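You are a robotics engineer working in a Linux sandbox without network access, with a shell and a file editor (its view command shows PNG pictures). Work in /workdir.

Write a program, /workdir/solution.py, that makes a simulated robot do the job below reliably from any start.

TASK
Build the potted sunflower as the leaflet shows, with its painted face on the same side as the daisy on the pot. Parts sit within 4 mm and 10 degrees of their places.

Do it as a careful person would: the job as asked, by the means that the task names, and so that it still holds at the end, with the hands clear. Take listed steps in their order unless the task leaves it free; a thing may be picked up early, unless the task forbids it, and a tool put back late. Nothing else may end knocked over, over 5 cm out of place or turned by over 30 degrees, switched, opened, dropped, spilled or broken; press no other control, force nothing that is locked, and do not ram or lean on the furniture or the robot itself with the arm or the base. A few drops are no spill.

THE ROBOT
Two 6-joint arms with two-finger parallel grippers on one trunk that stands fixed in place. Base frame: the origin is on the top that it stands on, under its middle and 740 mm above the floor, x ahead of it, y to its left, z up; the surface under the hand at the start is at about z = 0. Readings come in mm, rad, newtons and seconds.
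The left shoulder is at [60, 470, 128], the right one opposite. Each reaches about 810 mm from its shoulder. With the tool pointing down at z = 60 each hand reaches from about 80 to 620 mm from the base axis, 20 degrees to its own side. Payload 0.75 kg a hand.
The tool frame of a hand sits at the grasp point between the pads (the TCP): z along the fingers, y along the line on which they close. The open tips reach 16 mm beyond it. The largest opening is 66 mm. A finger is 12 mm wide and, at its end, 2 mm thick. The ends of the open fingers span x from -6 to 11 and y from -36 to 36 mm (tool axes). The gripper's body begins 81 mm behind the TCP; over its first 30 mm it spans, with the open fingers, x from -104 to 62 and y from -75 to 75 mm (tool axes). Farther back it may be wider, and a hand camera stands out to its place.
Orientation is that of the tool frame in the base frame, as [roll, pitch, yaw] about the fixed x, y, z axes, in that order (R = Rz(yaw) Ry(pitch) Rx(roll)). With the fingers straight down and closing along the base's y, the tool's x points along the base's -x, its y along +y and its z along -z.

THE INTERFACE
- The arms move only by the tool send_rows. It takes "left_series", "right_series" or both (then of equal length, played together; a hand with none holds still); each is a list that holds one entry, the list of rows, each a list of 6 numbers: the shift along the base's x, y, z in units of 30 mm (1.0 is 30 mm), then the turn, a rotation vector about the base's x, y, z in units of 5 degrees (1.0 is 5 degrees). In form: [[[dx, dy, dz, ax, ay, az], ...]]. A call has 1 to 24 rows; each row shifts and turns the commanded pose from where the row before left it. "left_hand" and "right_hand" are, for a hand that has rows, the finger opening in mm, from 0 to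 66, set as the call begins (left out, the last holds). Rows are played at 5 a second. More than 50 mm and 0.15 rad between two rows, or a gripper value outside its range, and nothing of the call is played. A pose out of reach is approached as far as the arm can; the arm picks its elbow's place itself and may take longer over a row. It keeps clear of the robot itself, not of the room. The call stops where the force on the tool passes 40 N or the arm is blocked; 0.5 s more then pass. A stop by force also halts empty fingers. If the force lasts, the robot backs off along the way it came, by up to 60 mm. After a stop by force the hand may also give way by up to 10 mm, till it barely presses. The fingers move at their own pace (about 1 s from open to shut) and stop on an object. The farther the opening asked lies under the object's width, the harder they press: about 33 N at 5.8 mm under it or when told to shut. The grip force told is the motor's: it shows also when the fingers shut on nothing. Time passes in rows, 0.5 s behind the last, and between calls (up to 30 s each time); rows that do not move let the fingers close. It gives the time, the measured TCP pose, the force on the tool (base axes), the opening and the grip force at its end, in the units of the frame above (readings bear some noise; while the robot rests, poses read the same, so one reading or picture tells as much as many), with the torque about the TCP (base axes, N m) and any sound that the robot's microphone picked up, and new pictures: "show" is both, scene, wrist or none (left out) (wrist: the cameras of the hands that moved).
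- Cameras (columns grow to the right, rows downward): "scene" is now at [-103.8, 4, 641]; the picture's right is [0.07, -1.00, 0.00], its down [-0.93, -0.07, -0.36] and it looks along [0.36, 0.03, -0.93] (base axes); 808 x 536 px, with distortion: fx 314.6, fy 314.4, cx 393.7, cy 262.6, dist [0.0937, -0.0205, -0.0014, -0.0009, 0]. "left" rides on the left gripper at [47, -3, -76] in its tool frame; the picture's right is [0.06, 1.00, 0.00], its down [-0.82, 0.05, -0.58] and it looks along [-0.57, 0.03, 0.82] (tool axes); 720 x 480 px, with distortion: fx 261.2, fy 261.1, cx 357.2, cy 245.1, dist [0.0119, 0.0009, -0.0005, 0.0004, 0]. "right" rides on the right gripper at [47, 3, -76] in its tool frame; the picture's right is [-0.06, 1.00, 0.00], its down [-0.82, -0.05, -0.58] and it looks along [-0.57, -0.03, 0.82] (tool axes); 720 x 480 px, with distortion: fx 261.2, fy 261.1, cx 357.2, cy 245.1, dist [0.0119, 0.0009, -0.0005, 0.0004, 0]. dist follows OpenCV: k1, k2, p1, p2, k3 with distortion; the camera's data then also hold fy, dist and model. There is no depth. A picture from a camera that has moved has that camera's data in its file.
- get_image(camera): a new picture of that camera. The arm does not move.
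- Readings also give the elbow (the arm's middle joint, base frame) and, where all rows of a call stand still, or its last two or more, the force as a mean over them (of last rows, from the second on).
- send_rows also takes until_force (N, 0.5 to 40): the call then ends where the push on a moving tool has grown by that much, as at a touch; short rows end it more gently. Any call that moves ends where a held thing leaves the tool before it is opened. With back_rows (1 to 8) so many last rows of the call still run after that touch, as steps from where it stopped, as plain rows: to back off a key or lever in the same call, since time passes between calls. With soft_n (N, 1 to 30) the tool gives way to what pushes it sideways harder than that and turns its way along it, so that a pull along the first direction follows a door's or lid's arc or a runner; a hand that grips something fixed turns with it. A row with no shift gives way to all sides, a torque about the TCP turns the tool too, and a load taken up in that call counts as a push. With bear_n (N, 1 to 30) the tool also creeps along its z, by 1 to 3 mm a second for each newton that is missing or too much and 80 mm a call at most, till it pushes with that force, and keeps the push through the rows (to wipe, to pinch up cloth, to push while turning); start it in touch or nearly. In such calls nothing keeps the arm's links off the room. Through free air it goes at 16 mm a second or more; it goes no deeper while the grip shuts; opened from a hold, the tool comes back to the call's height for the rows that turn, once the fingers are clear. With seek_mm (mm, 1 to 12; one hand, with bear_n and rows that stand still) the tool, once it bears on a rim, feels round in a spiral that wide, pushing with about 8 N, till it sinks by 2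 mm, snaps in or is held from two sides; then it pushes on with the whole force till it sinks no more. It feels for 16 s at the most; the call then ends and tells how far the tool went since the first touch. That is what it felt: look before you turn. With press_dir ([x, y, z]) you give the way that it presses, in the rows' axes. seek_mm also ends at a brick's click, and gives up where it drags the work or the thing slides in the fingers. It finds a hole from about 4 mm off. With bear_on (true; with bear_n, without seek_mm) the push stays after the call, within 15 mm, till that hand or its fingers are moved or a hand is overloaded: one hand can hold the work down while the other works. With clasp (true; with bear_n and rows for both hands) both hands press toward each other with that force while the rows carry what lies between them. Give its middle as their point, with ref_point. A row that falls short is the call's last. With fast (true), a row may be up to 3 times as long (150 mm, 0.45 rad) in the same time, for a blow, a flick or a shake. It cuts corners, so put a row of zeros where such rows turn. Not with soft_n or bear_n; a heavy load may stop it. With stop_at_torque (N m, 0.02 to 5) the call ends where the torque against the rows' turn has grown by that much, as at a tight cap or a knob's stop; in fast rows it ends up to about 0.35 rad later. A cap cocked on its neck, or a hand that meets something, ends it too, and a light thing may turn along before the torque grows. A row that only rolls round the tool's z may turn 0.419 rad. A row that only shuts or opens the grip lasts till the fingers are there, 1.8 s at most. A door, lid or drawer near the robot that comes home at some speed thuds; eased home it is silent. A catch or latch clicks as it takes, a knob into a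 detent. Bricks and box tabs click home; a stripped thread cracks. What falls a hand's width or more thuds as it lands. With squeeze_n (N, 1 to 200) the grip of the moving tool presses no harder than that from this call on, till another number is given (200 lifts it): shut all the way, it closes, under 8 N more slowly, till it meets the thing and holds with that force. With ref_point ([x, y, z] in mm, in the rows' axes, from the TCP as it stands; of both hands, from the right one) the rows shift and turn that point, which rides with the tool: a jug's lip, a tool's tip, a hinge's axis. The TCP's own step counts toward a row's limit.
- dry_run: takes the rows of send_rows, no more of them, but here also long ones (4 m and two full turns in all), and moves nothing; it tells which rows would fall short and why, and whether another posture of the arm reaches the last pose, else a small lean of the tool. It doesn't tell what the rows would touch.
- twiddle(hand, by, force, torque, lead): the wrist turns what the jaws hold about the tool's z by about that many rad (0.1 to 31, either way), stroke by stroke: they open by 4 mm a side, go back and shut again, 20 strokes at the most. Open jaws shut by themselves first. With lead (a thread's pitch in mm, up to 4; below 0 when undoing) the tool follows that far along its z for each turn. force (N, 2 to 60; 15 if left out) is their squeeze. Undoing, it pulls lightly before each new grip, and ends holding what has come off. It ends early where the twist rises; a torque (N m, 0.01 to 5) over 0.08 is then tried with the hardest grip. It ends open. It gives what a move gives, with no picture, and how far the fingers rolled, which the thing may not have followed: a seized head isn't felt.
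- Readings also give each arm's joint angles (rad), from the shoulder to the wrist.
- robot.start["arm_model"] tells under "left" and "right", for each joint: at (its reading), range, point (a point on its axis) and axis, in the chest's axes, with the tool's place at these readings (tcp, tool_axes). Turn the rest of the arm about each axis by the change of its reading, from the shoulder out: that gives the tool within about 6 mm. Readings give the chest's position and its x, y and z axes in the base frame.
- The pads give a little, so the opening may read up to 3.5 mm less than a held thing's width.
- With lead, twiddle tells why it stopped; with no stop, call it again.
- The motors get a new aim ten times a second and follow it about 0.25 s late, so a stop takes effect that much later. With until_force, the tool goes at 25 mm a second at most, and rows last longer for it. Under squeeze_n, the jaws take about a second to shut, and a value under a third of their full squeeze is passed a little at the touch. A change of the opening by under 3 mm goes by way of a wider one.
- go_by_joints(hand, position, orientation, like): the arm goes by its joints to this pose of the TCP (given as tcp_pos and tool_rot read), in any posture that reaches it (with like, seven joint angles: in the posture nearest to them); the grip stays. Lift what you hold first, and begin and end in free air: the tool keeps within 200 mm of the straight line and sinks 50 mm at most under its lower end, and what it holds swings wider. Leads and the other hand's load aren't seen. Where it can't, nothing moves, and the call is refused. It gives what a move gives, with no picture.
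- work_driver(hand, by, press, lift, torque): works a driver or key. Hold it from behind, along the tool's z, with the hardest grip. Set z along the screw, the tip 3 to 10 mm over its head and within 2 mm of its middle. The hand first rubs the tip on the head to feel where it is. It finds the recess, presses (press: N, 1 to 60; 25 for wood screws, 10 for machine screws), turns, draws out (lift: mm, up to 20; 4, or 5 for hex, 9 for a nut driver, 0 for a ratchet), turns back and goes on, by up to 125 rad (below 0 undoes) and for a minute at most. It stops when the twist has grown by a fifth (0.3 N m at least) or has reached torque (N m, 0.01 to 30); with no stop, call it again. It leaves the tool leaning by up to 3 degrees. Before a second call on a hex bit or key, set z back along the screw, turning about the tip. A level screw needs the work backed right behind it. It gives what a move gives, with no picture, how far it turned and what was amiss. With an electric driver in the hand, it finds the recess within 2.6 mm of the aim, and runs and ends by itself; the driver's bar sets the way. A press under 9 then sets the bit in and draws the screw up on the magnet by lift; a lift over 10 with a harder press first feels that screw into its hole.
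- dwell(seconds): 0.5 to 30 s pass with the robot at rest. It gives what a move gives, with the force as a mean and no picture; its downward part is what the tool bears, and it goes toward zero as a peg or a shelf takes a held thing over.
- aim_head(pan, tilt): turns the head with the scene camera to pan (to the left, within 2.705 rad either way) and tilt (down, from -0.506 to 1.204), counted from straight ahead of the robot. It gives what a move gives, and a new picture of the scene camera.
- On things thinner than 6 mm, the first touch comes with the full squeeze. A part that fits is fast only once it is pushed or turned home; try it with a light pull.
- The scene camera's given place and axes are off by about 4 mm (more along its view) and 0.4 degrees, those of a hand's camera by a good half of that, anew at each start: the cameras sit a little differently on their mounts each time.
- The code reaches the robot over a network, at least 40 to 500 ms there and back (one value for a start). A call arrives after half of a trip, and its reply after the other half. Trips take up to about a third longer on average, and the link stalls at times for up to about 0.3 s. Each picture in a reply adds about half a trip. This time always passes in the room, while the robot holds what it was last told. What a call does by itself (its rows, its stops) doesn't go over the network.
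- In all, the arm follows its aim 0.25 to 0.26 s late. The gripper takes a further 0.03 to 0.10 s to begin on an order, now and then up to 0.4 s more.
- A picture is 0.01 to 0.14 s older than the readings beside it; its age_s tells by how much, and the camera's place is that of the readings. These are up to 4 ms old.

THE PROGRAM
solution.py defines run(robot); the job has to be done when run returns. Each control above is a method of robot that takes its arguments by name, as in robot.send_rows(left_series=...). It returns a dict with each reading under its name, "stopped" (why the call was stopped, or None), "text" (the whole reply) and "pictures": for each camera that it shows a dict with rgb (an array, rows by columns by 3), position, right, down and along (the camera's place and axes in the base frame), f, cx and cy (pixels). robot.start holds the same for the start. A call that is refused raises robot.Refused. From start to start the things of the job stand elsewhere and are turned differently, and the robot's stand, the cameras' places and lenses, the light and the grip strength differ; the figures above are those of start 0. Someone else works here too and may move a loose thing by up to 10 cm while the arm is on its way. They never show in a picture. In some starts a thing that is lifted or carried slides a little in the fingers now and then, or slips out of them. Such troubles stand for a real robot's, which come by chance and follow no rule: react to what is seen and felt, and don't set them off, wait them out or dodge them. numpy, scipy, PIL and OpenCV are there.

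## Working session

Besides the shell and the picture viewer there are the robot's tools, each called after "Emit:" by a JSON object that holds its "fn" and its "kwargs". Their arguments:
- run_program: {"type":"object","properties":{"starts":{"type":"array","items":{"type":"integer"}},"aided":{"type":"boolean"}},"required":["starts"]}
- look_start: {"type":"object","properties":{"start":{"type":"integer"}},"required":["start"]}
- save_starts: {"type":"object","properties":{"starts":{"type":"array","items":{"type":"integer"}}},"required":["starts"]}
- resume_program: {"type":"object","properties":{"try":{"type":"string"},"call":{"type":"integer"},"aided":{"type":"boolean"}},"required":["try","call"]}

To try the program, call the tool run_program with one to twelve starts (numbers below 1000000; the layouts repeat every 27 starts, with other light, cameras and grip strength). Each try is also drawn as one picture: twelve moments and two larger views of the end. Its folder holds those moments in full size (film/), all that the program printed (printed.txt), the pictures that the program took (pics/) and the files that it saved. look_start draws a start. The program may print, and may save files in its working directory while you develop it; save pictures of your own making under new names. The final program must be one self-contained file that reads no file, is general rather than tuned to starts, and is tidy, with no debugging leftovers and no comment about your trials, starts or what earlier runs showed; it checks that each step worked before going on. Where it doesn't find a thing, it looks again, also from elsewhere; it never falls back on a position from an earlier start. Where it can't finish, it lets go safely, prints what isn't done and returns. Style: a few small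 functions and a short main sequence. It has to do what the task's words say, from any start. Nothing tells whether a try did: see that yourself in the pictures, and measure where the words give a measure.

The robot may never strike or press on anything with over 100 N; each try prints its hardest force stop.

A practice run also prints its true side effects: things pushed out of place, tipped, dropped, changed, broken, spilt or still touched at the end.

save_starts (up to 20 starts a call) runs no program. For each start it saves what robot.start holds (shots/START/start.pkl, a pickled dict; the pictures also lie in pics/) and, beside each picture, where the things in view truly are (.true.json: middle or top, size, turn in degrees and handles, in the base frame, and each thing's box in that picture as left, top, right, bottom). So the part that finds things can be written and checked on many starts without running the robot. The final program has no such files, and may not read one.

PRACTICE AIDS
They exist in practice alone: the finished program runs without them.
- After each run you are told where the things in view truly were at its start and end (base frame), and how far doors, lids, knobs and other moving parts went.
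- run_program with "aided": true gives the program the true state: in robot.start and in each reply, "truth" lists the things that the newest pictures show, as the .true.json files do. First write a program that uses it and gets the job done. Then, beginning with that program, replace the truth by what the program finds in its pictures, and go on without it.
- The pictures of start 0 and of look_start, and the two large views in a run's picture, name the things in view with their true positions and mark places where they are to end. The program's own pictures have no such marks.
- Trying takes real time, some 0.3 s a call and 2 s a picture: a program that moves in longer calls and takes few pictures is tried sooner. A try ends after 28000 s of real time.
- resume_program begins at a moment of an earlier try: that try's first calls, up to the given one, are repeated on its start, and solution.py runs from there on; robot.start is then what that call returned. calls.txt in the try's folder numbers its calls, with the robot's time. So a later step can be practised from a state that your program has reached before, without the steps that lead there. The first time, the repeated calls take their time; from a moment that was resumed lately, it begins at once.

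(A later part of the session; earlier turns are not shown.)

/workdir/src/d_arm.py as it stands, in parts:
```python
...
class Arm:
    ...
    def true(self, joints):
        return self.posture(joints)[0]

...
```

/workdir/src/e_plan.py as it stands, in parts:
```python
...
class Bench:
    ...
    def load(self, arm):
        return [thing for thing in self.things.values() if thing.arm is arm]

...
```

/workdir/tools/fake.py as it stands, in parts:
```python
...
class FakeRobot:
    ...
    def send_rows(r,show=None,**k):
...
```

```bash
cd /workdir && grep -v "^\[[0-9 s]*\]       " runs/012_start25/log.txt | grep -v " settle \| glide \|fit calibrate" | awk '/TRUTH/{k=$4 $5; c[k]++; if(c[k]>6) next} {print}' | cut -c1-230 | head -110
```

```text
[1 1s] survey [] 2.5s  leaflet[-3.7 -3.9 -0.5]y1.0t0.0/0
[4 11s] survey [] 6.4s  leaflet[-1.8 -5.2 -0.5]y1.0t0.0/0 pot[ 1.1 -4.8  2.1]y99.0t0.0/0 disc[-5.5 -7.9  0. ]y-3.0t0.0/93 leaves[ 0.4 -7.2 -5.4]y-179.0t0.0/0 stem[-0.  -3.7  0. ]y153.0t0.0/0 clip[1.5 0.5 5.5]y8.0t0.0/71
[46 151s] daisy_turn [] 0.2s -96
[46 151s] calibrate [] 15.5s  pot[ 7.4 -1.   2.1]y0.1t0.0/0
[47 157s] find_wall [] 0.1s [680 641]
[47 157s] prepare [] 24.8s 
[48 158s] survey [] 6.5s  leaflet[-1.8 -5.1 -0.5]y1.0t0.0/0 pot[ 1.2 -4.6  2.1]y99.0t0.0/0 disc[-5.5 -8.1  0. ]y-3.0t0.0/93 leaves[ 0.4 -7.2 -5.4]y-179.0t0.0/0 stem[-0.1 -3.7  0. ]y153.0t0.0/0 clip[1.5 0.6 5.5]y8.0t0.0/71
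[54 180s] fit locate ['stem', 'stem'] 67/128 114/163 128/180 [-0.5 -0.2 -8.1  6.  -3.5 -0.8]
[54 180s] locate ['stem'] 1.3s  stem[ 5.9 -0.3 -0.8]y144.9t0.5/0
[54 180s] choose_grasp ['stem'] 0.1s right width 10 back 0 worth 3 lean 0
[57 188s] fit pick ['stem'] 44/80 [ 0.9 -0.6 -0.1 -0.1 -0.5 -0.2]
[67 202s] !! pick Trouble('the fingers missed the stem')
[67 202s] !! add Trouble('the fingers missed the stem')
[74 210s] recover [] 0.0s 
[76 214s] survey [] 4.4s  leaflet[-1.8 -5.2 -0.5]y1.0t0.0/0 pot[ 1.2 -4.8  2.1]y99.0t0.0/0 disc[-5.4 -8.3  0. ]y-3.0t0.0/93 leaves[ 0.5 -7.2 -5.4]y-179.0t0.0/0 stem[ 0.9 -3.7  0. ]y153.0t0.0/0 clip[1.5 0.5 5.5]y8.0t0.0/71
[83 238s] fit locate ['stem', 'stem'] 102/131 135/172 100/135 [-0.4 -0.  27.7  5.9 -3.6 -0.6]
[83 238s] locate ['stem'] 1.1s  stem[ 7.  -0.4 -0.6]y-179.3t0.4/0
[83 238s] choose_grasp ['stem'] 0.1s right width 10 back 0 worth 3 lean 0
[86 244s] fit pick ['stem'] 72/84 [ 0.1  0.1 -0.5 -0.1 -0.4 -0.2]
[97 257s]    TRUTH square stem [193.0, -125.0, 86.0] -92.0 0 -> [192.0, -126.0, 89.0] -92.0 1
[98 258s]    TRUTH square stem [192.0, -126.0, 89.0] -92.0 1 -> [193.0, -126.0, 98.0] -92.0 0
[99 259s]    TRUTH square stem [193.0, -126.0, 98.0] -92.0 0 -> [193.0, -124.0, 105.0] -92.0 0
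[100 260s]    TRUTH square stem [193.0, -124.0, 105.0] -92.0 0 -> [194.0, -123.0, 113.0] -92.0 0
[101 261s]    TRUTH square stem [194.0, -123.0, 113.0] -92.0 0 -> [194.0, -122.0, 124.0] -92.0 0
[102 262s]    TRUTH square stem [194.0, -122.0, 124.0] -92.0 0 -> [194.0, -122.0, 135.0] -92.0 0
[102 262s] pick ['stem'] 0.5s  pot[ 7.4 -1.   2.1]y0.1t0.0/0 stem[ 5.9 -1.3 -0.3]y89.3t0.4/0
[103 263s] fit place ['stem'] 103/121 [ 0.1  0.7  0.3 -1.  -0.2  1. ]
[112 289s] fit sight_in ['stem', 'pot'] 97/146 222/240 84/98 168/173 106/121 192/192 [-0.  -0.3 -0.   0.5  0.6 -0.6] [ 0.   0.   0.5 -0.2 -1.   0.2]
[112 289s] sight_in ['stem'] 0.7s  pot[ 6.5 -0.6  2.3]y0.6t0.0/0 stem[ 6.1 -0.6 -1.1]y88.9t0.9/1
[119 297s] fit sight_in ['stem', 'pot'] 96/145 222/239 82/97 169/173 77/95 156/168 103/121 178/179 [-0.1  0.1  0.1  0.2  0.2 -0.3] [-0.1  0.1  0.2 -0.4 -0.4  0.2]
[119 297s] sight_in ['stem'] 1.0s  pot[ 6.1 -0.1  2.5]y0.9t0.1/0 stem[ 5.6  0.4 -1.2]y89.7t0.2/0
[146 327s] let_go ['stem'] 0.1s  stem[ 7.  -0.9 -1.4]y90.1t1.3/0
[147 328s] place ['stem'] 4.2s 
[147 328s] fit sight_in ['stem', 'pot'] 94/140 146/157 70/84 183/184 [-0.1 -0.9 -0.1 -0.7 -0.7  1.1] [ 0.1 -0.1 -0.1  0.   0.6 -0.4]
[147 328s] sight_in ['stem'] 0.4s  pot[ 6.8 -0.2  2.1]y0.7t0.1/0 stem[ 6.4 -0.1 -0.3]y90.0t0.5/0
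[147 328s] is_seated ['stem'] 0.4s True [-0.5  0.1 -0.3] [0.3 0.4 0.2]
[147 328s] add ['stem'] 10.7s 
[151 342s] survey [] 3.3s  leaflet[-1.8 -5.1 -0.5]y1.0t0.0/0 pot[ 1.2 -5.   2.1]y99.0t0.0/0 disc[-5.5 -8.1  0. ]y-3.0t0.0/93 leaves[ 0.5 -6.9 -5.4]y-179.0t0.0/0 stem[ 6.4 -0.1 -0.3]y90.0t0.5/0 clip[1.5 0.6 5.5]y8.0t0.0/71
[158 364s] fit locate ['leaves', 'leaves'] 208/230 182/205 228/230 [-0.1 -0.4 -1.6  6.7  7.   2.7]
[158 364s] locate ['leaves'] 1.1s  leaves[ 7.2  0.1 -2.7]y179.4t0.5/0
[158 364s] choose_grasp ['leaves'] 0.7s right width 24 back 4 worth 3 lean 20
[161 370s] fit pick ['leaves'] 271/274 [-0.   0.1 -0.1 -0.3  0.  -0.1]
[168 380s]    TRUTH leaf pair [54.0, -137.0, 25.0] 179.0 0 -> [55.0, -140.0, 25.0] 179.0 1
[169 381s]    TRUTH leaf pair [55.0, -140.0, 25.0] 179.0 1 -> [55.0, -142.0, 30.0] 179.0 1
[170 382s]    TRUTH leaf pair [55.0, -142.0, 30.0] 179.0 1 -> [55.0, -141.0, 37.0] 179.0 1
[171 383s]    TRUTH leaf pair [55.0, -141.0, 37.0] 179.0 1 -> [55.0, -139.0, 44.0] 179.0 1
[172 384s]    TRUTH leaf pair [55.0, -139.0, 44.0] 179.0 1 -> [55.0, -138.0, 51.0] 179.0 0
[173 385s]    TRUTH leaf pair [55.0, -138.0, 51.0] 179.0 0 -> [54.0, -137.0, 56.0] 179.0 0
[173 385s] pick ['leaves'] 1.1s  leaves[ 7.1 -0.8 -2.5]y-1.0t0.4/0 stem[ 6.4 -0.1 -0.3]y90.0t0.5/0
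[174 386s] fit place ['leaves'] 253/259 [ 0.3  0.2 -0.1 -0.3  0.2 -0.1]
[182 413s] fit sight_in ['leaves', 'stem'] 51/83 146/149 121/151 139/152 211/219 0/0 [ 0.  -0.1  0.   0.6 -0.5 -0.3] [-0.6 -0.1  0.2  0.1 -0.3 -0.8]
[182 413s] sight_in ['leaves'] 0.9s  leaves[ 6.3 -0.6 -1.4]y-0.6t0.2/0 stem[ 6.1 -0.2 -1. ]y90.2t0.3/0
[189 420s] fit sight_in ['leaves', 'stem'] 46/78 149/149 124/151 141/152 134/145 133/144 209/217 0/0 [ 0.   0.   0.  -0.3  0.2 -0.6] [-0.2  0.1  0.2 -0.1 -0.6  0.3]
[189 420s] sight_in ['leaves'] 1.0s  leaves[ 6.1 -0.5 -1.1]y-0.6t0.3/1 stem[ 5.6 -0.1 -0.7]y90.4t0.5/0
[221 455s] let_go ['leaves'] 0.1s  leaves[ 7.7  2.  -2.8]y0.4t2.1/0
[222 456s] place ['leaves'] 3.5s 
[222 456s] fit sight_in ['leaves', 'stem'] 170/189 105/120 165/190 25/29 [ 0.7 -2.  -0.2  2.3 -0.4  0.7] [-0.4  0.3 -0.2 -0.2  0.4 -0.3]
[222 456s] sight_in ['leaves'] 0.4s  leaves[ 7.  -0.  -2.2]y0.2t0.0/0 stem[ 6.   0.  -0.9]y91.2t1.0/0
[222 456s] is_seated ['leaves'] 0.4s True [ 0.1  1.2 -2.8] [ 0.8 -0.6 -0. ]
[222 456s] add ['leaves'] 9.6s 
[225 467s] survey [] 4.0s  leaflet[-1.8 -5.1 -0.5]y1.0t0.0/0 pot[315.7 206.3   2.1]y99.0t0.0/0 disc[-5.3 -8.4  0. ]y-3.0t0.0/93 leaves[ 7.  -0.  -2.2]y0.2t0.0/0 stem[ 6.   0.  -0.9]y91.2t1.0/0 clip[1.5 0.6 5.5]y8.0t0.0/71
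[244 526s] !! calibrate Trouble('the pot is not where it was seen')
[244 526s] !! add Trouble('the pot is not where it was seen')
[244 526s] recover [] 0.0s 
[247 536s] survey [] 4.5s  leaflet[-5.7 -3.8 -0.5]y1.0t0.0/0 pot[-1.4 -5.2  2.1]y99.0t0.0/0 disc[-5.4 -8.3  0. ]y-3.0t0.0/93 leaves[315.7 206.3   1.6]y98.0t0.0/0 stem[315.7 206.3   0. ]y-171.0t0.0/0 clip[1.5 0.4 5.5]y8.0t0.0/71
[288 670s] daisy_turn [] 0.1s -98
[288 670s] calibrate [] 14.7s  pot[ 6.6 -1.7  2.1]y-0.0t0.0/0
[295 692s] fit locate ['clip', 'clip'] 36/105 30/120 51/111 [  6.1   7.6 -15.8   1.5  -5.2  -5.4]
[295 692s] fit locate ['clip', 'clip'] 39/123 25/134 46/122 [  5.7   9.  -10.9   1.3   1.7  -0. ]
[295 692s] fit locate ['clip', 'clip'] 72/125 49/112 48/116 [ -4.3  -1.1 -50.8  -2.7  -0.8   1.3]
[295 692s] fit locate ['clip', 'clip'] 35/105 28/120 57/110 [ 5.9  4.6  3.  -0.1  3.4 -3.3]
[295 692s] fit locate ['clip', 'clip'] 36/106 26/122 60/109 [  6.5   3.3 -17.1  -3.3  -4.4  -3.2]
[295 692s] fit locate ['clip', 'clip'] 40/130 18/116 30/123 [ 50.6  20.8 -31.5  -1.3  -7.4  -5.5]
[295 692s] fit locate ['clip', 'clip'] 77/108 40/129 41/110 [-8.3 -0.5 40.4 -2.1  1.7 -5. ]
[295 692s] fit locate ['clip', 'clip'] 36/106 27/122 62/109 [ 5.8  4.2  2.9 -2.7  0.3 -3.2]
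[295 692s] fit locate ['clip', 'clip'] 36/106 29/121 59/109 [  6.7   3.  -17.1  -2.4   1.2  -3.1]
[295 692s] fit locate ['clip', 'clip'] 19/123 45/113 27/118 [-14.4  -8.4 -11.9  -1.6   1.3   0.7]
[295 692s] !! locate Trouble('the clip is not where it was seen')
[295 692s] !! add Trouble('the clip is not where it was seen')
[295 692s] recover [] 0.0s 
[297 702s] survey [] 3.8s  leaflet[-5.7 -3.8 -0.5]y1.0t0.0/0 pot[316.  206.5   2.1]y99.0t0.0/0 disc[-5.4 -8.   0. ]y-3.0t0.0/93 leaves[ 6.6 -1.7  1.6]y-4.0t0.0/0 stem[ 6.6 -1.7  0. ]y90.0t0.0/0 clip[1.5 0.5 5.5]y8.0t0.0/71
[316 758s] !! calibrate Trouble('the pot is not where it was seen')
[316 758s] !! add Trouble('the pot is not where it was seen')
[316 758s] recover [] 0.0s 
[318 765s] survey [] 4.2s  leaflet[-5.7 -3.8 -0.5]y1.0t0.0/0 pot[317.1 204.4   2.1]y99.0t0.0/0 disc[-5.6 -7.7  0. ]y-3.0t0.0/93 leaves[316.  206.5   1.6]y95.0t0.0/0 stem[316.  206.5   0. ]y-171.0t0.0/0 clip[1.5 0.6 5.5]y8.0t0.0/71
[325 787s] fit locate ['clip', 'clip'] 23/101 46/109 18/98 [  1.5  11.4  -2.7  -1.2  -4.  -12.5]
[325 787s] fit locate ['clip', 'clip'] 38/112 37/134 20/114 [  7.8 -10.5   9.5  -2.3  -4.5  -4.4]
[325 787s] fit locate ['clip', 'clip'] 59/105 19/123 24/119 [ 13.6  -0.2 -28.4  -0.1  -5.7  -1.7]
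[325 787s] fit locate ['clip', 'clip'] 18/102 43/101 22/101 [  2.7  17.8  -2.5   1.2  -7.  -11.2]
[325 787s] fit locate ['clip', 'clip'] 19/110 70/115 16/99 [  6.2 -20.3   3.3  -3.2  -1.5   3.6]
[325 787s] fit locate ['clip', 'clip'] 11/108 56/110 18/101 [  2.8   2.7 -12.6  -2.2  -1.5  -2.2]
[325 787s] fit locate ['clip', 'clip'] 59/105 19/123 23/119 [ 13.6  -0.2 -28.3  -0.2  -4.8  -4.9]
[325 787s] fit locate ['clip', 'clip'] 32/110 57/106 37/104 [10.2 32.4 -3.3  9.3  3.9 -7.1]
[325 787s] fit locate ['clip', 'clip'] 36/121 34/123 29/102 [ 1.  13.9 33.9  4.2  0.5 -5.4]
[325 787s] fit locate ['clip', 'clip'] 27/114 11/108 32/122 [-12.8   6.9  -4.7   6.2   1.8   2.4]
[325 787s] !! locate Trouble('the clip is not where it was seen')
[325 787s] !! add Trouble('the clip is not where it was seen')
[325 787s] recover [] 0.0s 
[327 800s] survey [] 4.8s  leaflet[-5.7 -3.8 -0.5]y1.0t0.0/0 pot[317.3 204.3   2.1]y99.0t0.0/0 disc[-5.5 -8.3  0. ]y-3.0t0.0/93 leaves[316.  206.5   1.6]y95.0t0.0/0 stem[316.  206.5   0. ]y-171.0t0.0/0 clip[1.5 0.5 5.5]y8.0t0.0/71
[333 820s] fit locate ['clip', 'clip'] 38/105 24/124 23/93 [-2.2 -1.3 11.7  1.4 -2.5 -2.2]
[333 820s] fit locate ['clip', 'clip'] 52/114 25/135 20/89 [ -0.2 -12.8  13.   -0.6   0.3   1.2]
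[333 820s] fit locate ['clip', 'clip'] 84/112 44/128 24/91 [ -4.4  -0.5 -22.8   0.7   0.1  -1.8]
[333 820s] fit locate ['clip', 'clip'] 37/96 26/129 16/89 [-27.1   7.8  24.5  -4.    0.4  -4.4]
[333 820s] fit locate ['clip', 'clip'] 13/112 38/116 22/93 [ 3.8  4.   0.1 -3.8  4.9 -2.8]
[333 820s] fit locate ['clip', 'clip'] 57/105 46/129 22/86 [ -6.8   5.5 -35.9   1.9   1.1  -6.7]
[333 820s] fit locate ['clip', 'clip'] 44/122 20/120 21/83 [ 30.4 -23.5  17.1  -2.4  -5.6  -0.8]
[333 820s] fit locate ['clip', 'clip'] 21/108 20/108 26/91 [ 16.3 -10.9  12.6  -0.4   0.5  -4.7]
[333 820s] fit locate ['clip', 'clip'] 7/111 25/103 24/103 [ 5.4  3.3  0.   0.1  0.9 -0.7]
[333 820s] fit locate ['clip', 'clip'] 8/106 20/103 26/92 [ 0.2 -5.2 13.9 -0.1 -2.  -3. ]
[333 820s] !! locate Trouble('the clip is not where it was seen')
```

```bash
cd /workdir && ls runs/012_start25 | grep -E "fit_0295|fit_0325" | head -30; python3 - <<'E'
import cv2,glob,numpy as np,json
f=sorted(glob.glob('runs/012_start25/fit_0295_*'))
im=np.vstack([cv2.imread(x) for x in (f[0],f[2],f[6])]); cv2.imwrite('tmp/m.png',im)
for t in json.load(open(glob.glob('shots/25/pics/*scene*.true.json')[0])) if isinstance(json.load(open(glob.glob('shots/25/pics/*scene*.true.json')[0])),list) else json.load(open(glob.glob('shots/25/pics/*scene*.true.json')[0])).values(): print(t)
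E
```

```text
fit_0295_062_locate.jpg
fit_0295_063_locate.jpg
fit_0295_064_locate.jpg
fit_0295_065_locate.jpg
fit_0295_066_locate.jpg
fit_0295_067_locate.jpg
fit_0295_068_locate.jpg
fit_0295_069_locate.jpg
fit_0295_070_locate.jpg
fit_0295_071_locate.jpg
fit_0325_080_locate.jpg
fit_0325_081_locate.jpg
fit_0325_082_locate.jpg
fit_0325_083_locate.jpg
fit_0325_084_locate.jpg
fit_0325_085_locate.jpg
fit_0325_086_locate.jpg
fit_0325_087_locate.jpg
fit_0325_088_locate.jpg
fit_0325_089_locate.jpg
0.0
[{'name': 'daisy pot', 'centre': [187.0, 35.0, 36.0], 'size': [107.0, 107.0, 72.0], 'yaw': -99.0, 'tilt': 0, 'foot_top_z': [0.0, 72.0], 'box': [337, 216, 392, 274]}, {'name': 'square stem', 'centre': [195.0, -123.0, 86.0], 'size': [22.0, 22.0, 150.0], 'yaw': -93.0, 'tilt': 0, 'foot_top_z': [11.0, 161.0], 'box': [440, 205, 456, 242]}, {'name': 'leaf pair', 'centre': [56.0, -136.0, 25.0], 'size': [134.0, 29.0, 31.0], 'yaw': 179.0, 'tilt': 0, 'foot_top_z': [9.0, 40.0], 'box': [449, 272, 471, 342]}, {'name': 'disc clip', 'centre': [156.0, -309.0, 19.0], 'size': [40.0, 26.0, 41.0], 'yaw': 92.0, 'tilt': 71, 'foot_top_z': [-7.0, 45.0], 'box': [524, 244, 549, 262]}, {'name': 'sunflower disc', 'centre': [198.0, 291.0, 70.0], 'size': [120.0, 120.0, 1.0], 'yaw': -57.0, 'tilt': 93, 'foot_top_z': [10.0, 130.0], 'box': [193, 222, 260, 267]}, {'name': 'sunflower leaflet', 'centre': [386.0, 43.0, 133.0], 'size': [420.0, 193.0, 265.0], 'yaw': -88.0, 'tilt': 0, 'foot_top_z': [0.0, 265.0], 'box': [207, 33, 468, 223]}, {'name': 'flower parts board', 'centre': [142.0, -175.0, 20.0], 'size': [200.0, 190.0, 39.0], 'yaw': -93.0, 'tilt': 0, 'foot_top_z': [0.0, 39.0], 'box': [419, 225, 529, 315]}, {'name': 'sunflower disc holder', 'centre': [200.0, 292.0, 16.0], 'size': [130.0, 70.0, 32.0], 'yaw': -57.0, 'tilt':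 0, 'foot_top_z': [0.0, 32.0], 'box': [202, 224, 279, 290]}]
```

View /workdir/tmp/m.png

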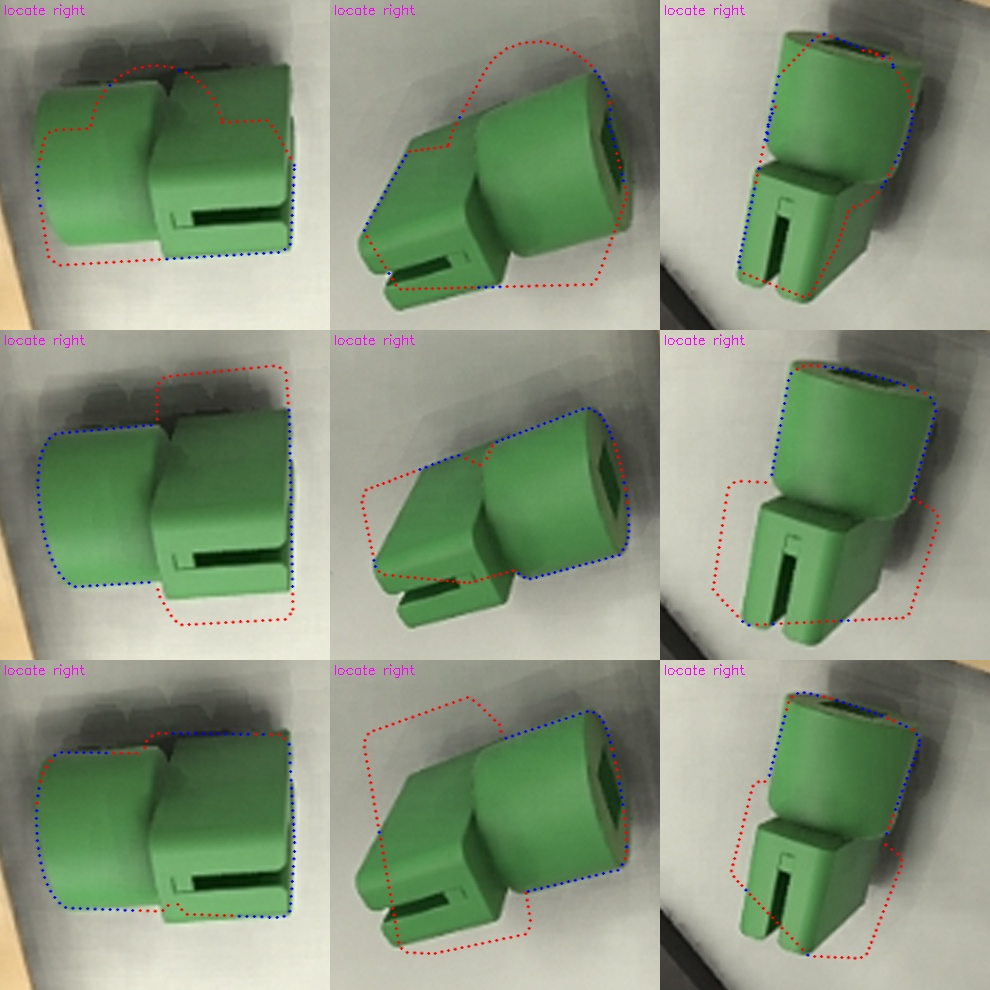

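```bash
cd /workdir && sed -n 340,348p runs/012_start21/calls.txt | cut -c1-200; cat > solution.py <<'E'
import numpy as np
def show(r,tag):
    T={t['name']:t for t in r.get('truth') or []}
    print(tag, np.round(r['left_tcp_pos'],1), np.round(r['left_force'],0), r['stopped'], ' | '.join(f"{n[:6]} {T[n]['centre']} {T[n]['tilt']}" for n in ('square stem','leaf pair','disc clip','sunflower disc') if n in T), [l for l in r['text'].split('\n') if 'sound' in l or 'click' in l])
def run(robot):
    r=robot.send_rows(left_series=[[[0]*6]],show='scene'); show(r,'start')
    n=0
    while n<14:
        r=robot.send_rows(left_series=[[[0,0,-2/30,0,0,0]]]); n+=1; show(r,'down')
        if r['left_force'][2]>30 or r['stopped']: break
    for i in range(n+22):
        r=robot.send_rows(left_series=[[[0,0,2/30,0,0,0]]]); show(r,'up')
E
```

```text
340 597.2 s send_rows
341 598.1 s send_rows
342 598.9 s send_rows
343 599.8 s send_rows
344 600.7 s send_rows
345 601.8 s send_rows
346 603.9 s send_rows
347 604.7 s send_rows
348 605.6 s send_rows
```

Emit:
{"fn": "resume_program", "kwargs": {"try": "012_start21", "call": 344, "aided": true}}

```text
start 21: the program ran to its end; ended at 638 s after 45 calls; force stops 0; side effects: pf disc is still touched; picture: runs/013_start21/film.png
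truly, at the start (base frame, mm): daisy pot middle [177.0, -24.0, 36.0], turned 77.0 degrees; square stem middle [198.0, -165.0, 86.0], turned -90.0 degrees; leaf pair middle [80.0, -185.0, 25.0], turned -15.0 degrees; disc clip middle [297.0, -318.0, 21.0], turned 5.0 degrees; sunflower disc middle [185.0, 190.0, 70.0], turned -111.0 degrees; flower parts board middle [148.0, -220.0, 20.0], turned -90.0 degrees; sunflower disc holder middle [188.0, 189.0, 16.0], turned -111.0 degrees
truly, at the end (base frame, mm): daisy pot middle [177.0, -24.0, 36.0], turned 77.0 degrees; square stem middle [177.0, -24.0, 112.0], turned -13.0 degrees; leaf pair middle [178.0, -24.0, 115.0], turned 78.0 degrees; disc clip middle [177.0, -24.0, 192.0], turned 78.0 degrees; sunflower disc middle [179.0, -20.0, 282.0], turned 78.0 degrees; flower parts board middle [148.0, -221.0, 20.0], turned -90.0 degrees; sunflower leaflet middle [367.0, 72.0, 133.0], turned -92.0 degrees; sunflower disc holder middle [187.0, 191.0, 16.0], turned -111.0 degrees
 sunflo [177.0, -19.0, 254.0] 90 []
up [174.7 -21.  274.1] [-2.  8. -5.] None square [177.0, -24.0, 112.0] 0 | leaf p [178.0, -24.0, 115.0] 0 | disc c [177.0, -24.0, 192.0] 0 | sunflo [178.0, -20.0, 256.0] 90 []
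up [174.5 -20.6 276.4] [-2.  8. -4.] None square [177.0, -24.0, 112.0] 0 | leaf p [178.0, -24.0, 115.0] 0 | disc c [177.0, -24.0, 192.0] 0 | sunflo [178.0, -19.0, 259.0] 90 []
up [174.7 -21.1 277.8] [-2.  8. -4.] None square [177.0, -24.0, 112.0] 0 | leaf p [178.0, -24.0, 115.0] 0 | disc c [177.0, -24.0, 192.0] 0 | sunflo [178.0, -19.0, 260.0] 90 []
up [174.8 -20.9 279.9] [-2.  7. -5.] None square [177.0, -24.0, 112.0] 0 | leaf p [178.0, -24.0, 115.0] 0 | disc c [177.0, -24.0, 192.0] 0 | sunflo [178.0, -19.0, 262.0] 90 []
up [174.6 -20.7 281.5] [-2.  8. -4.] None square [177.0, -24.0, 112.0] 0 | leaf p [178.0, -24.0, 115.0] 0 | disc c [177.0, -24.0, 192.0] 0 | sunflo [178.0, -19.0, 264.0] 90 []
up [174.8 -20.5 283.7] [-2.  8. -6.] None square [177.0, -24.0, 112.0] 0 | leaf p [178.0, -24.0, 115.0] 0 | disc c [177.0, -24.0, 192.0] 0 | sunflo [178.0, -19.0, 266.0] 90 []
up [174.7 -20.7 286.1] [-2.  8. -4.] None square [177.0, -24.0, 112.0] 0 | leaf p [178.0, -24.0, 115.0] 0 | disc c [177.0, -24.0, 192.0] 0 | sunflo [178.0, -19.0, 268.0] 90 []
up [175.1 -20.5 288.7] [-2.  8. -5.] None square [177.0, -24.0, 112.0] 0 | leaf p [178.0, -24.0, 115.0] 0 | disc c [177.0, -24.0, 192.0] 0 | sunflo [178.0, -19.0, 271.0] 90 []
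up [175.  -20.6 290.8] [-2.  8. -5.] None square [177.0, -24.0, 112.0] 0 | leaf p [178.0, -24.0, 115.0] 0 | disc c [177.0, -24.0, 192.0] 0 | sunflo [178.0, -19.0, 273.0] 90 []
up [175.  -20.7 292.5] [-3. 10. -5.] None square [177.0, -24.0, 112.0] 0 | leaf p [178.0, -24.0, 115.0] 0 | disc c [177.0, -24.0, 192.0] 0 | sunflo [178.0, -19.0, 275.0] 90 []
up [175.4 -21.7 294.6] [-3.  9. -6.] None square [177.0, -24.0, 112.0] 0 | leaf p [178.0, -24.0, 115.0] 0 | disc c [177.0, -24.0, 192.0] 0 | sunflo [178.0, -20.0, 277.0] 90 []
up [175.1 -21.4 296. ] [-1.  8. -5.] None square [177.0, -24.0, 112.0] 0 | leaf p [178.0, -24.0, 115.0] 0 | disc c [177.0, -24.0, 192.0] 0 | sunflo [178.0, -19.0, 278.0] 90 []
up [175.2 -21.7 298.1] [-3.  8. -6.] None square [177.0, -24.0, 112.0] 0 | leaf p [178.0, -24.0, 115.0] 0 | disc c [177.0, -24.0, 192.0] 0 | sunflo [179.0, -20.0, 280.0] 90 []
up [175.6 -22.3 300.2] [-2.  7. -5.] None square [177.0, -24.0, 112.0] 0 | leaf p [178.0, -24.0, 115.0] 0 | disc c [177.0, -24.0, 192.0] 0 | sunflo [179.0, -20.0, 282.0] 90 []
```

```bash
cd /workdir && head -24 runs/013_start21/printed.txt | cut -c1-220
```

```text
start [174.2 -22.5 271.5] [ 1. -4. 14.] None square [178.0, -24.0, 112.0] 0 | leaf p [178.0, -24.0, 114.0] 0 | disc c [177.0, -24.0, 191.0] 2 | sunflo [177.0, -22.0, 254.0] 89 []
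down [174.2 -22.2 271.5] [ 1. -4. 14.] None square [178.0, -24.0, 112.0] 0 | leaf p [178.0, -24.0, 114.0] 0 | disc c [177.0, -24.0, 191.0] 2 | sunflo [177.0, -22.0, 254.0] 89 []
down [174.2 -21.8 271.6] [ 1. -4. 16.] None square [178.0, -24.0, 112.0] 0 | leaf p [178.0, -24.0, 114.0] 0 | disc c [177.0, -24.0, 191.0] 2 | sunflo [177.0, -22.0, 254.0] 89 []
down [174.3 -22.  271.6] [-0. -2. 17.] None square [178.0, -24.0, 112.0] 0 | leaf p [178.0, -24.0, 114.0] 0 | disc c [177.0, -24.0, 191.0] 2 | sunflo [177.0, -22.0, 254.0] 89 []
down [174.2 -21.4 271.6] [ 1. -2. 19.] None square [178.0, -24.0, 112.0] 0 | leaf p [178.0, -24.0, 114.0] 0 | disc c [177.0, -24.0, 192.0] 3 | sunflo [177.0, -22.0, 254.0] 89 []
down [174.3 -21.8 271.6] [ 1. -3. 20.] None square [178.0, -24.0, 112.0] 1 | leaf p [178.0, -24.0, 114.0] 1 | disc c [177.0, -25.0, 192.0] 3 | sunflo [177.0, -22.0, 254.0] 89 []
down [174.2 -21.3 271.6] [ 1. -3. 21.] None square [178.0, -24.0, 112.0] 0 | leaf p [178.0, -24.0, 114.0] 0 | disc c [177.0, -25.0, 192.0] 3 | sunflo [177.0, -22.0, 254.0] 89 []
down [174.  -21.  271.4] [ 0. -3. 23.] None square [178.0, -24.0, 112.0] 0 | leaf p [178.0, -24.0, 114.0] 0 | disc c [177.0, -25.0, 192.0] 3 | sunflo [177.0, -21.0, 254.0] 89 []
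down [174.1 -21.1 271.4] [-0. -3. 25.] None square [178.0, -25.0, 112.0] 1 | leaf p [178.0, -24.0, 114.0] 1 | disc c [178.0, -25.0, 192.0] 3 | sunflo [177.0, -21.0, 254.0] 89 []
down [174.2 -21.4 271.4] [ 0. -3. 27.] None square [178.0, -25.0, 112.0] 1 | leaf p [178.0, -25.0, 114.0] 1 | disc c [178.0, -25.0, 192.0] 3 | sunflo [177.0, -22.0, 254.0] 88 []
down [174.5 -21.5 271.5] [ 2. -3. 28.] None square [178.0, -25.0, 112.0] 1 | leaf p [179.0, -25.0, 114.0] 1 | disc c [178.0, -26.0, 192.0] 3 | sunflo [178.0, -22.0, 254.0] 88 []
down [174.4 -21.4 271.5] [ 1. -4. 30.] None square [178.0, -25.0, 112.0] 1 | leaf p [179.0, -25.0, 114.0] 1 | disc c [178.0, -26.0, 192.0] 3 | sunflo [178.0, -22.0, 254.0] 88 []
up [174.1 -20.9 271.3] [-1.  5. 23.] None square [178.0, -24.0, 112.0] 1 | leaf p [179.0, -24.0, 114.0] 1 | disc c [178.0, -25.0, 192.0] 3 | sunflo [177.0, -21.0, 254.0] 88 []
up [173.9 -20.1 271.4] [-2.  5. 20.] None square [178.0, -24.0, 112.0] 0 | leaf p [178.0, -24.0, 114.0] 0 | disc c [178.0, -23.0, 191.0] 3 | sunflo [177.0, -20.0, 254.0] 88 []
up [173.9 -20.6 271.4] [-2.  6. 18.] None square [178.0, -24.0, 112.0] 0 | leaf p [178.0, -24.0, 114.0] 0 | disc c [178.0, -23.0, 191.0] 2 | sunflo [177.0, -21.0, 254.0] 88 []
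up [173.8 -20.5 271.4] [-3.  6. 16.] None square [178.0, -24.0, 112.0] 0 | leaf p [178.0, -23.0, 114.0] 0 | disc c [178.0, -23.0, 191.0] 2 | sunflo [177.0, -21.0, 254.0] 89 []
up [174.1 -20.8 271.4] [-0.  5. 16.] None square [178.0, -24.0, 112.0] 0 | leaf p [178.0, -23.0, 114.0] 0 | disc c [178.0, -23.0, 191.0] 2 | sunflo [177.0, -21.0, 254.0] 89 []
up [174.  -20.5 271.4] [-1.  4. 14.] None square [178.0, -23.0, 112.0] 1 | leaf p [178.0, -23.0, 114.0] 1 | disc c [178.0, -22.0, 191.0] 2 | sunflo [177.0, -20.0, 254.0] 89 []
up [174.1 -20.6 271.4] [-2.  4. 13.] None square [178.0, -23.0, 112.0] 1 | leaf p [178.0, -23.0, 114.0] 1 | disc c [178.0, -22.0, 191.0] 1 | sunflo [177.0, -20.0, 254.0] 89 []
up [174.2 -21.3 271.4] [-1.  4. 13.] None square [178.0, -23.0, 112.0] 1 | leaf p [178.0, -23.0, 114.0] 1 | disc c [178.0, -22.0, 191.0] 1 | sunflo [177.0, -21.0, 254.0] 89 []
up [174.2 -21.2 271.4] [-1.  2. 11.] None square [178.0, -23.0, 112.0] 1 | leaf p [178.0, -23.0, 114.0] 1 | disc c [178.0, -22.0, 191.0] 1 | sunflo [177.0, -21.0, 254.0] 89 []
up [174.3 -21.7 271.4] [-1.  4. 10.] None square [178.0, -23.0, 112.0] 1 | leaf p [178.0, -23.0, 114.0] 1 | disc c [178.0, -22.0, 191.0] 1 | sunflo [177.0, -21.0, 254.0] 89 []
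up [174.3 -21.8 271.4] [-2.  4.  7.] None square [178.0, -23.0, 112.0] 1 | leaf p [178.0, -23.0, 114.0] 1 | disc c [178.0, -22.0, 191.0] 0 | sunflo [177.0, -21.0, 254.0] 89 []
up [174.3 -21.8 271.4] [-1.  4.  5.] None square [178.0, -23.0, 112.0] 1 | leaf p [178.0, -22.0, 114.0] 1 | disc c [178.0, -21.0, 191.0] 0 | sunflo [177.0, -21.0, 254.0] 89 []
```

```bash
cd /workdir && python3 - <<'E'
import cv2,glob,numpy as np
f=sorted(glob.glob('runs/012_start13/fit_0404_*'))[:1]+sorted(glob.glob('runs/012_start25/fit_0054_*'))+sorted(glob.glob('runs/012_start25/fit_0083_*'))
cv2.imwrite('tmp/m.png',np.vstack([cv2.imread(x) for x in f]))
E
```

```text
(no output)
```

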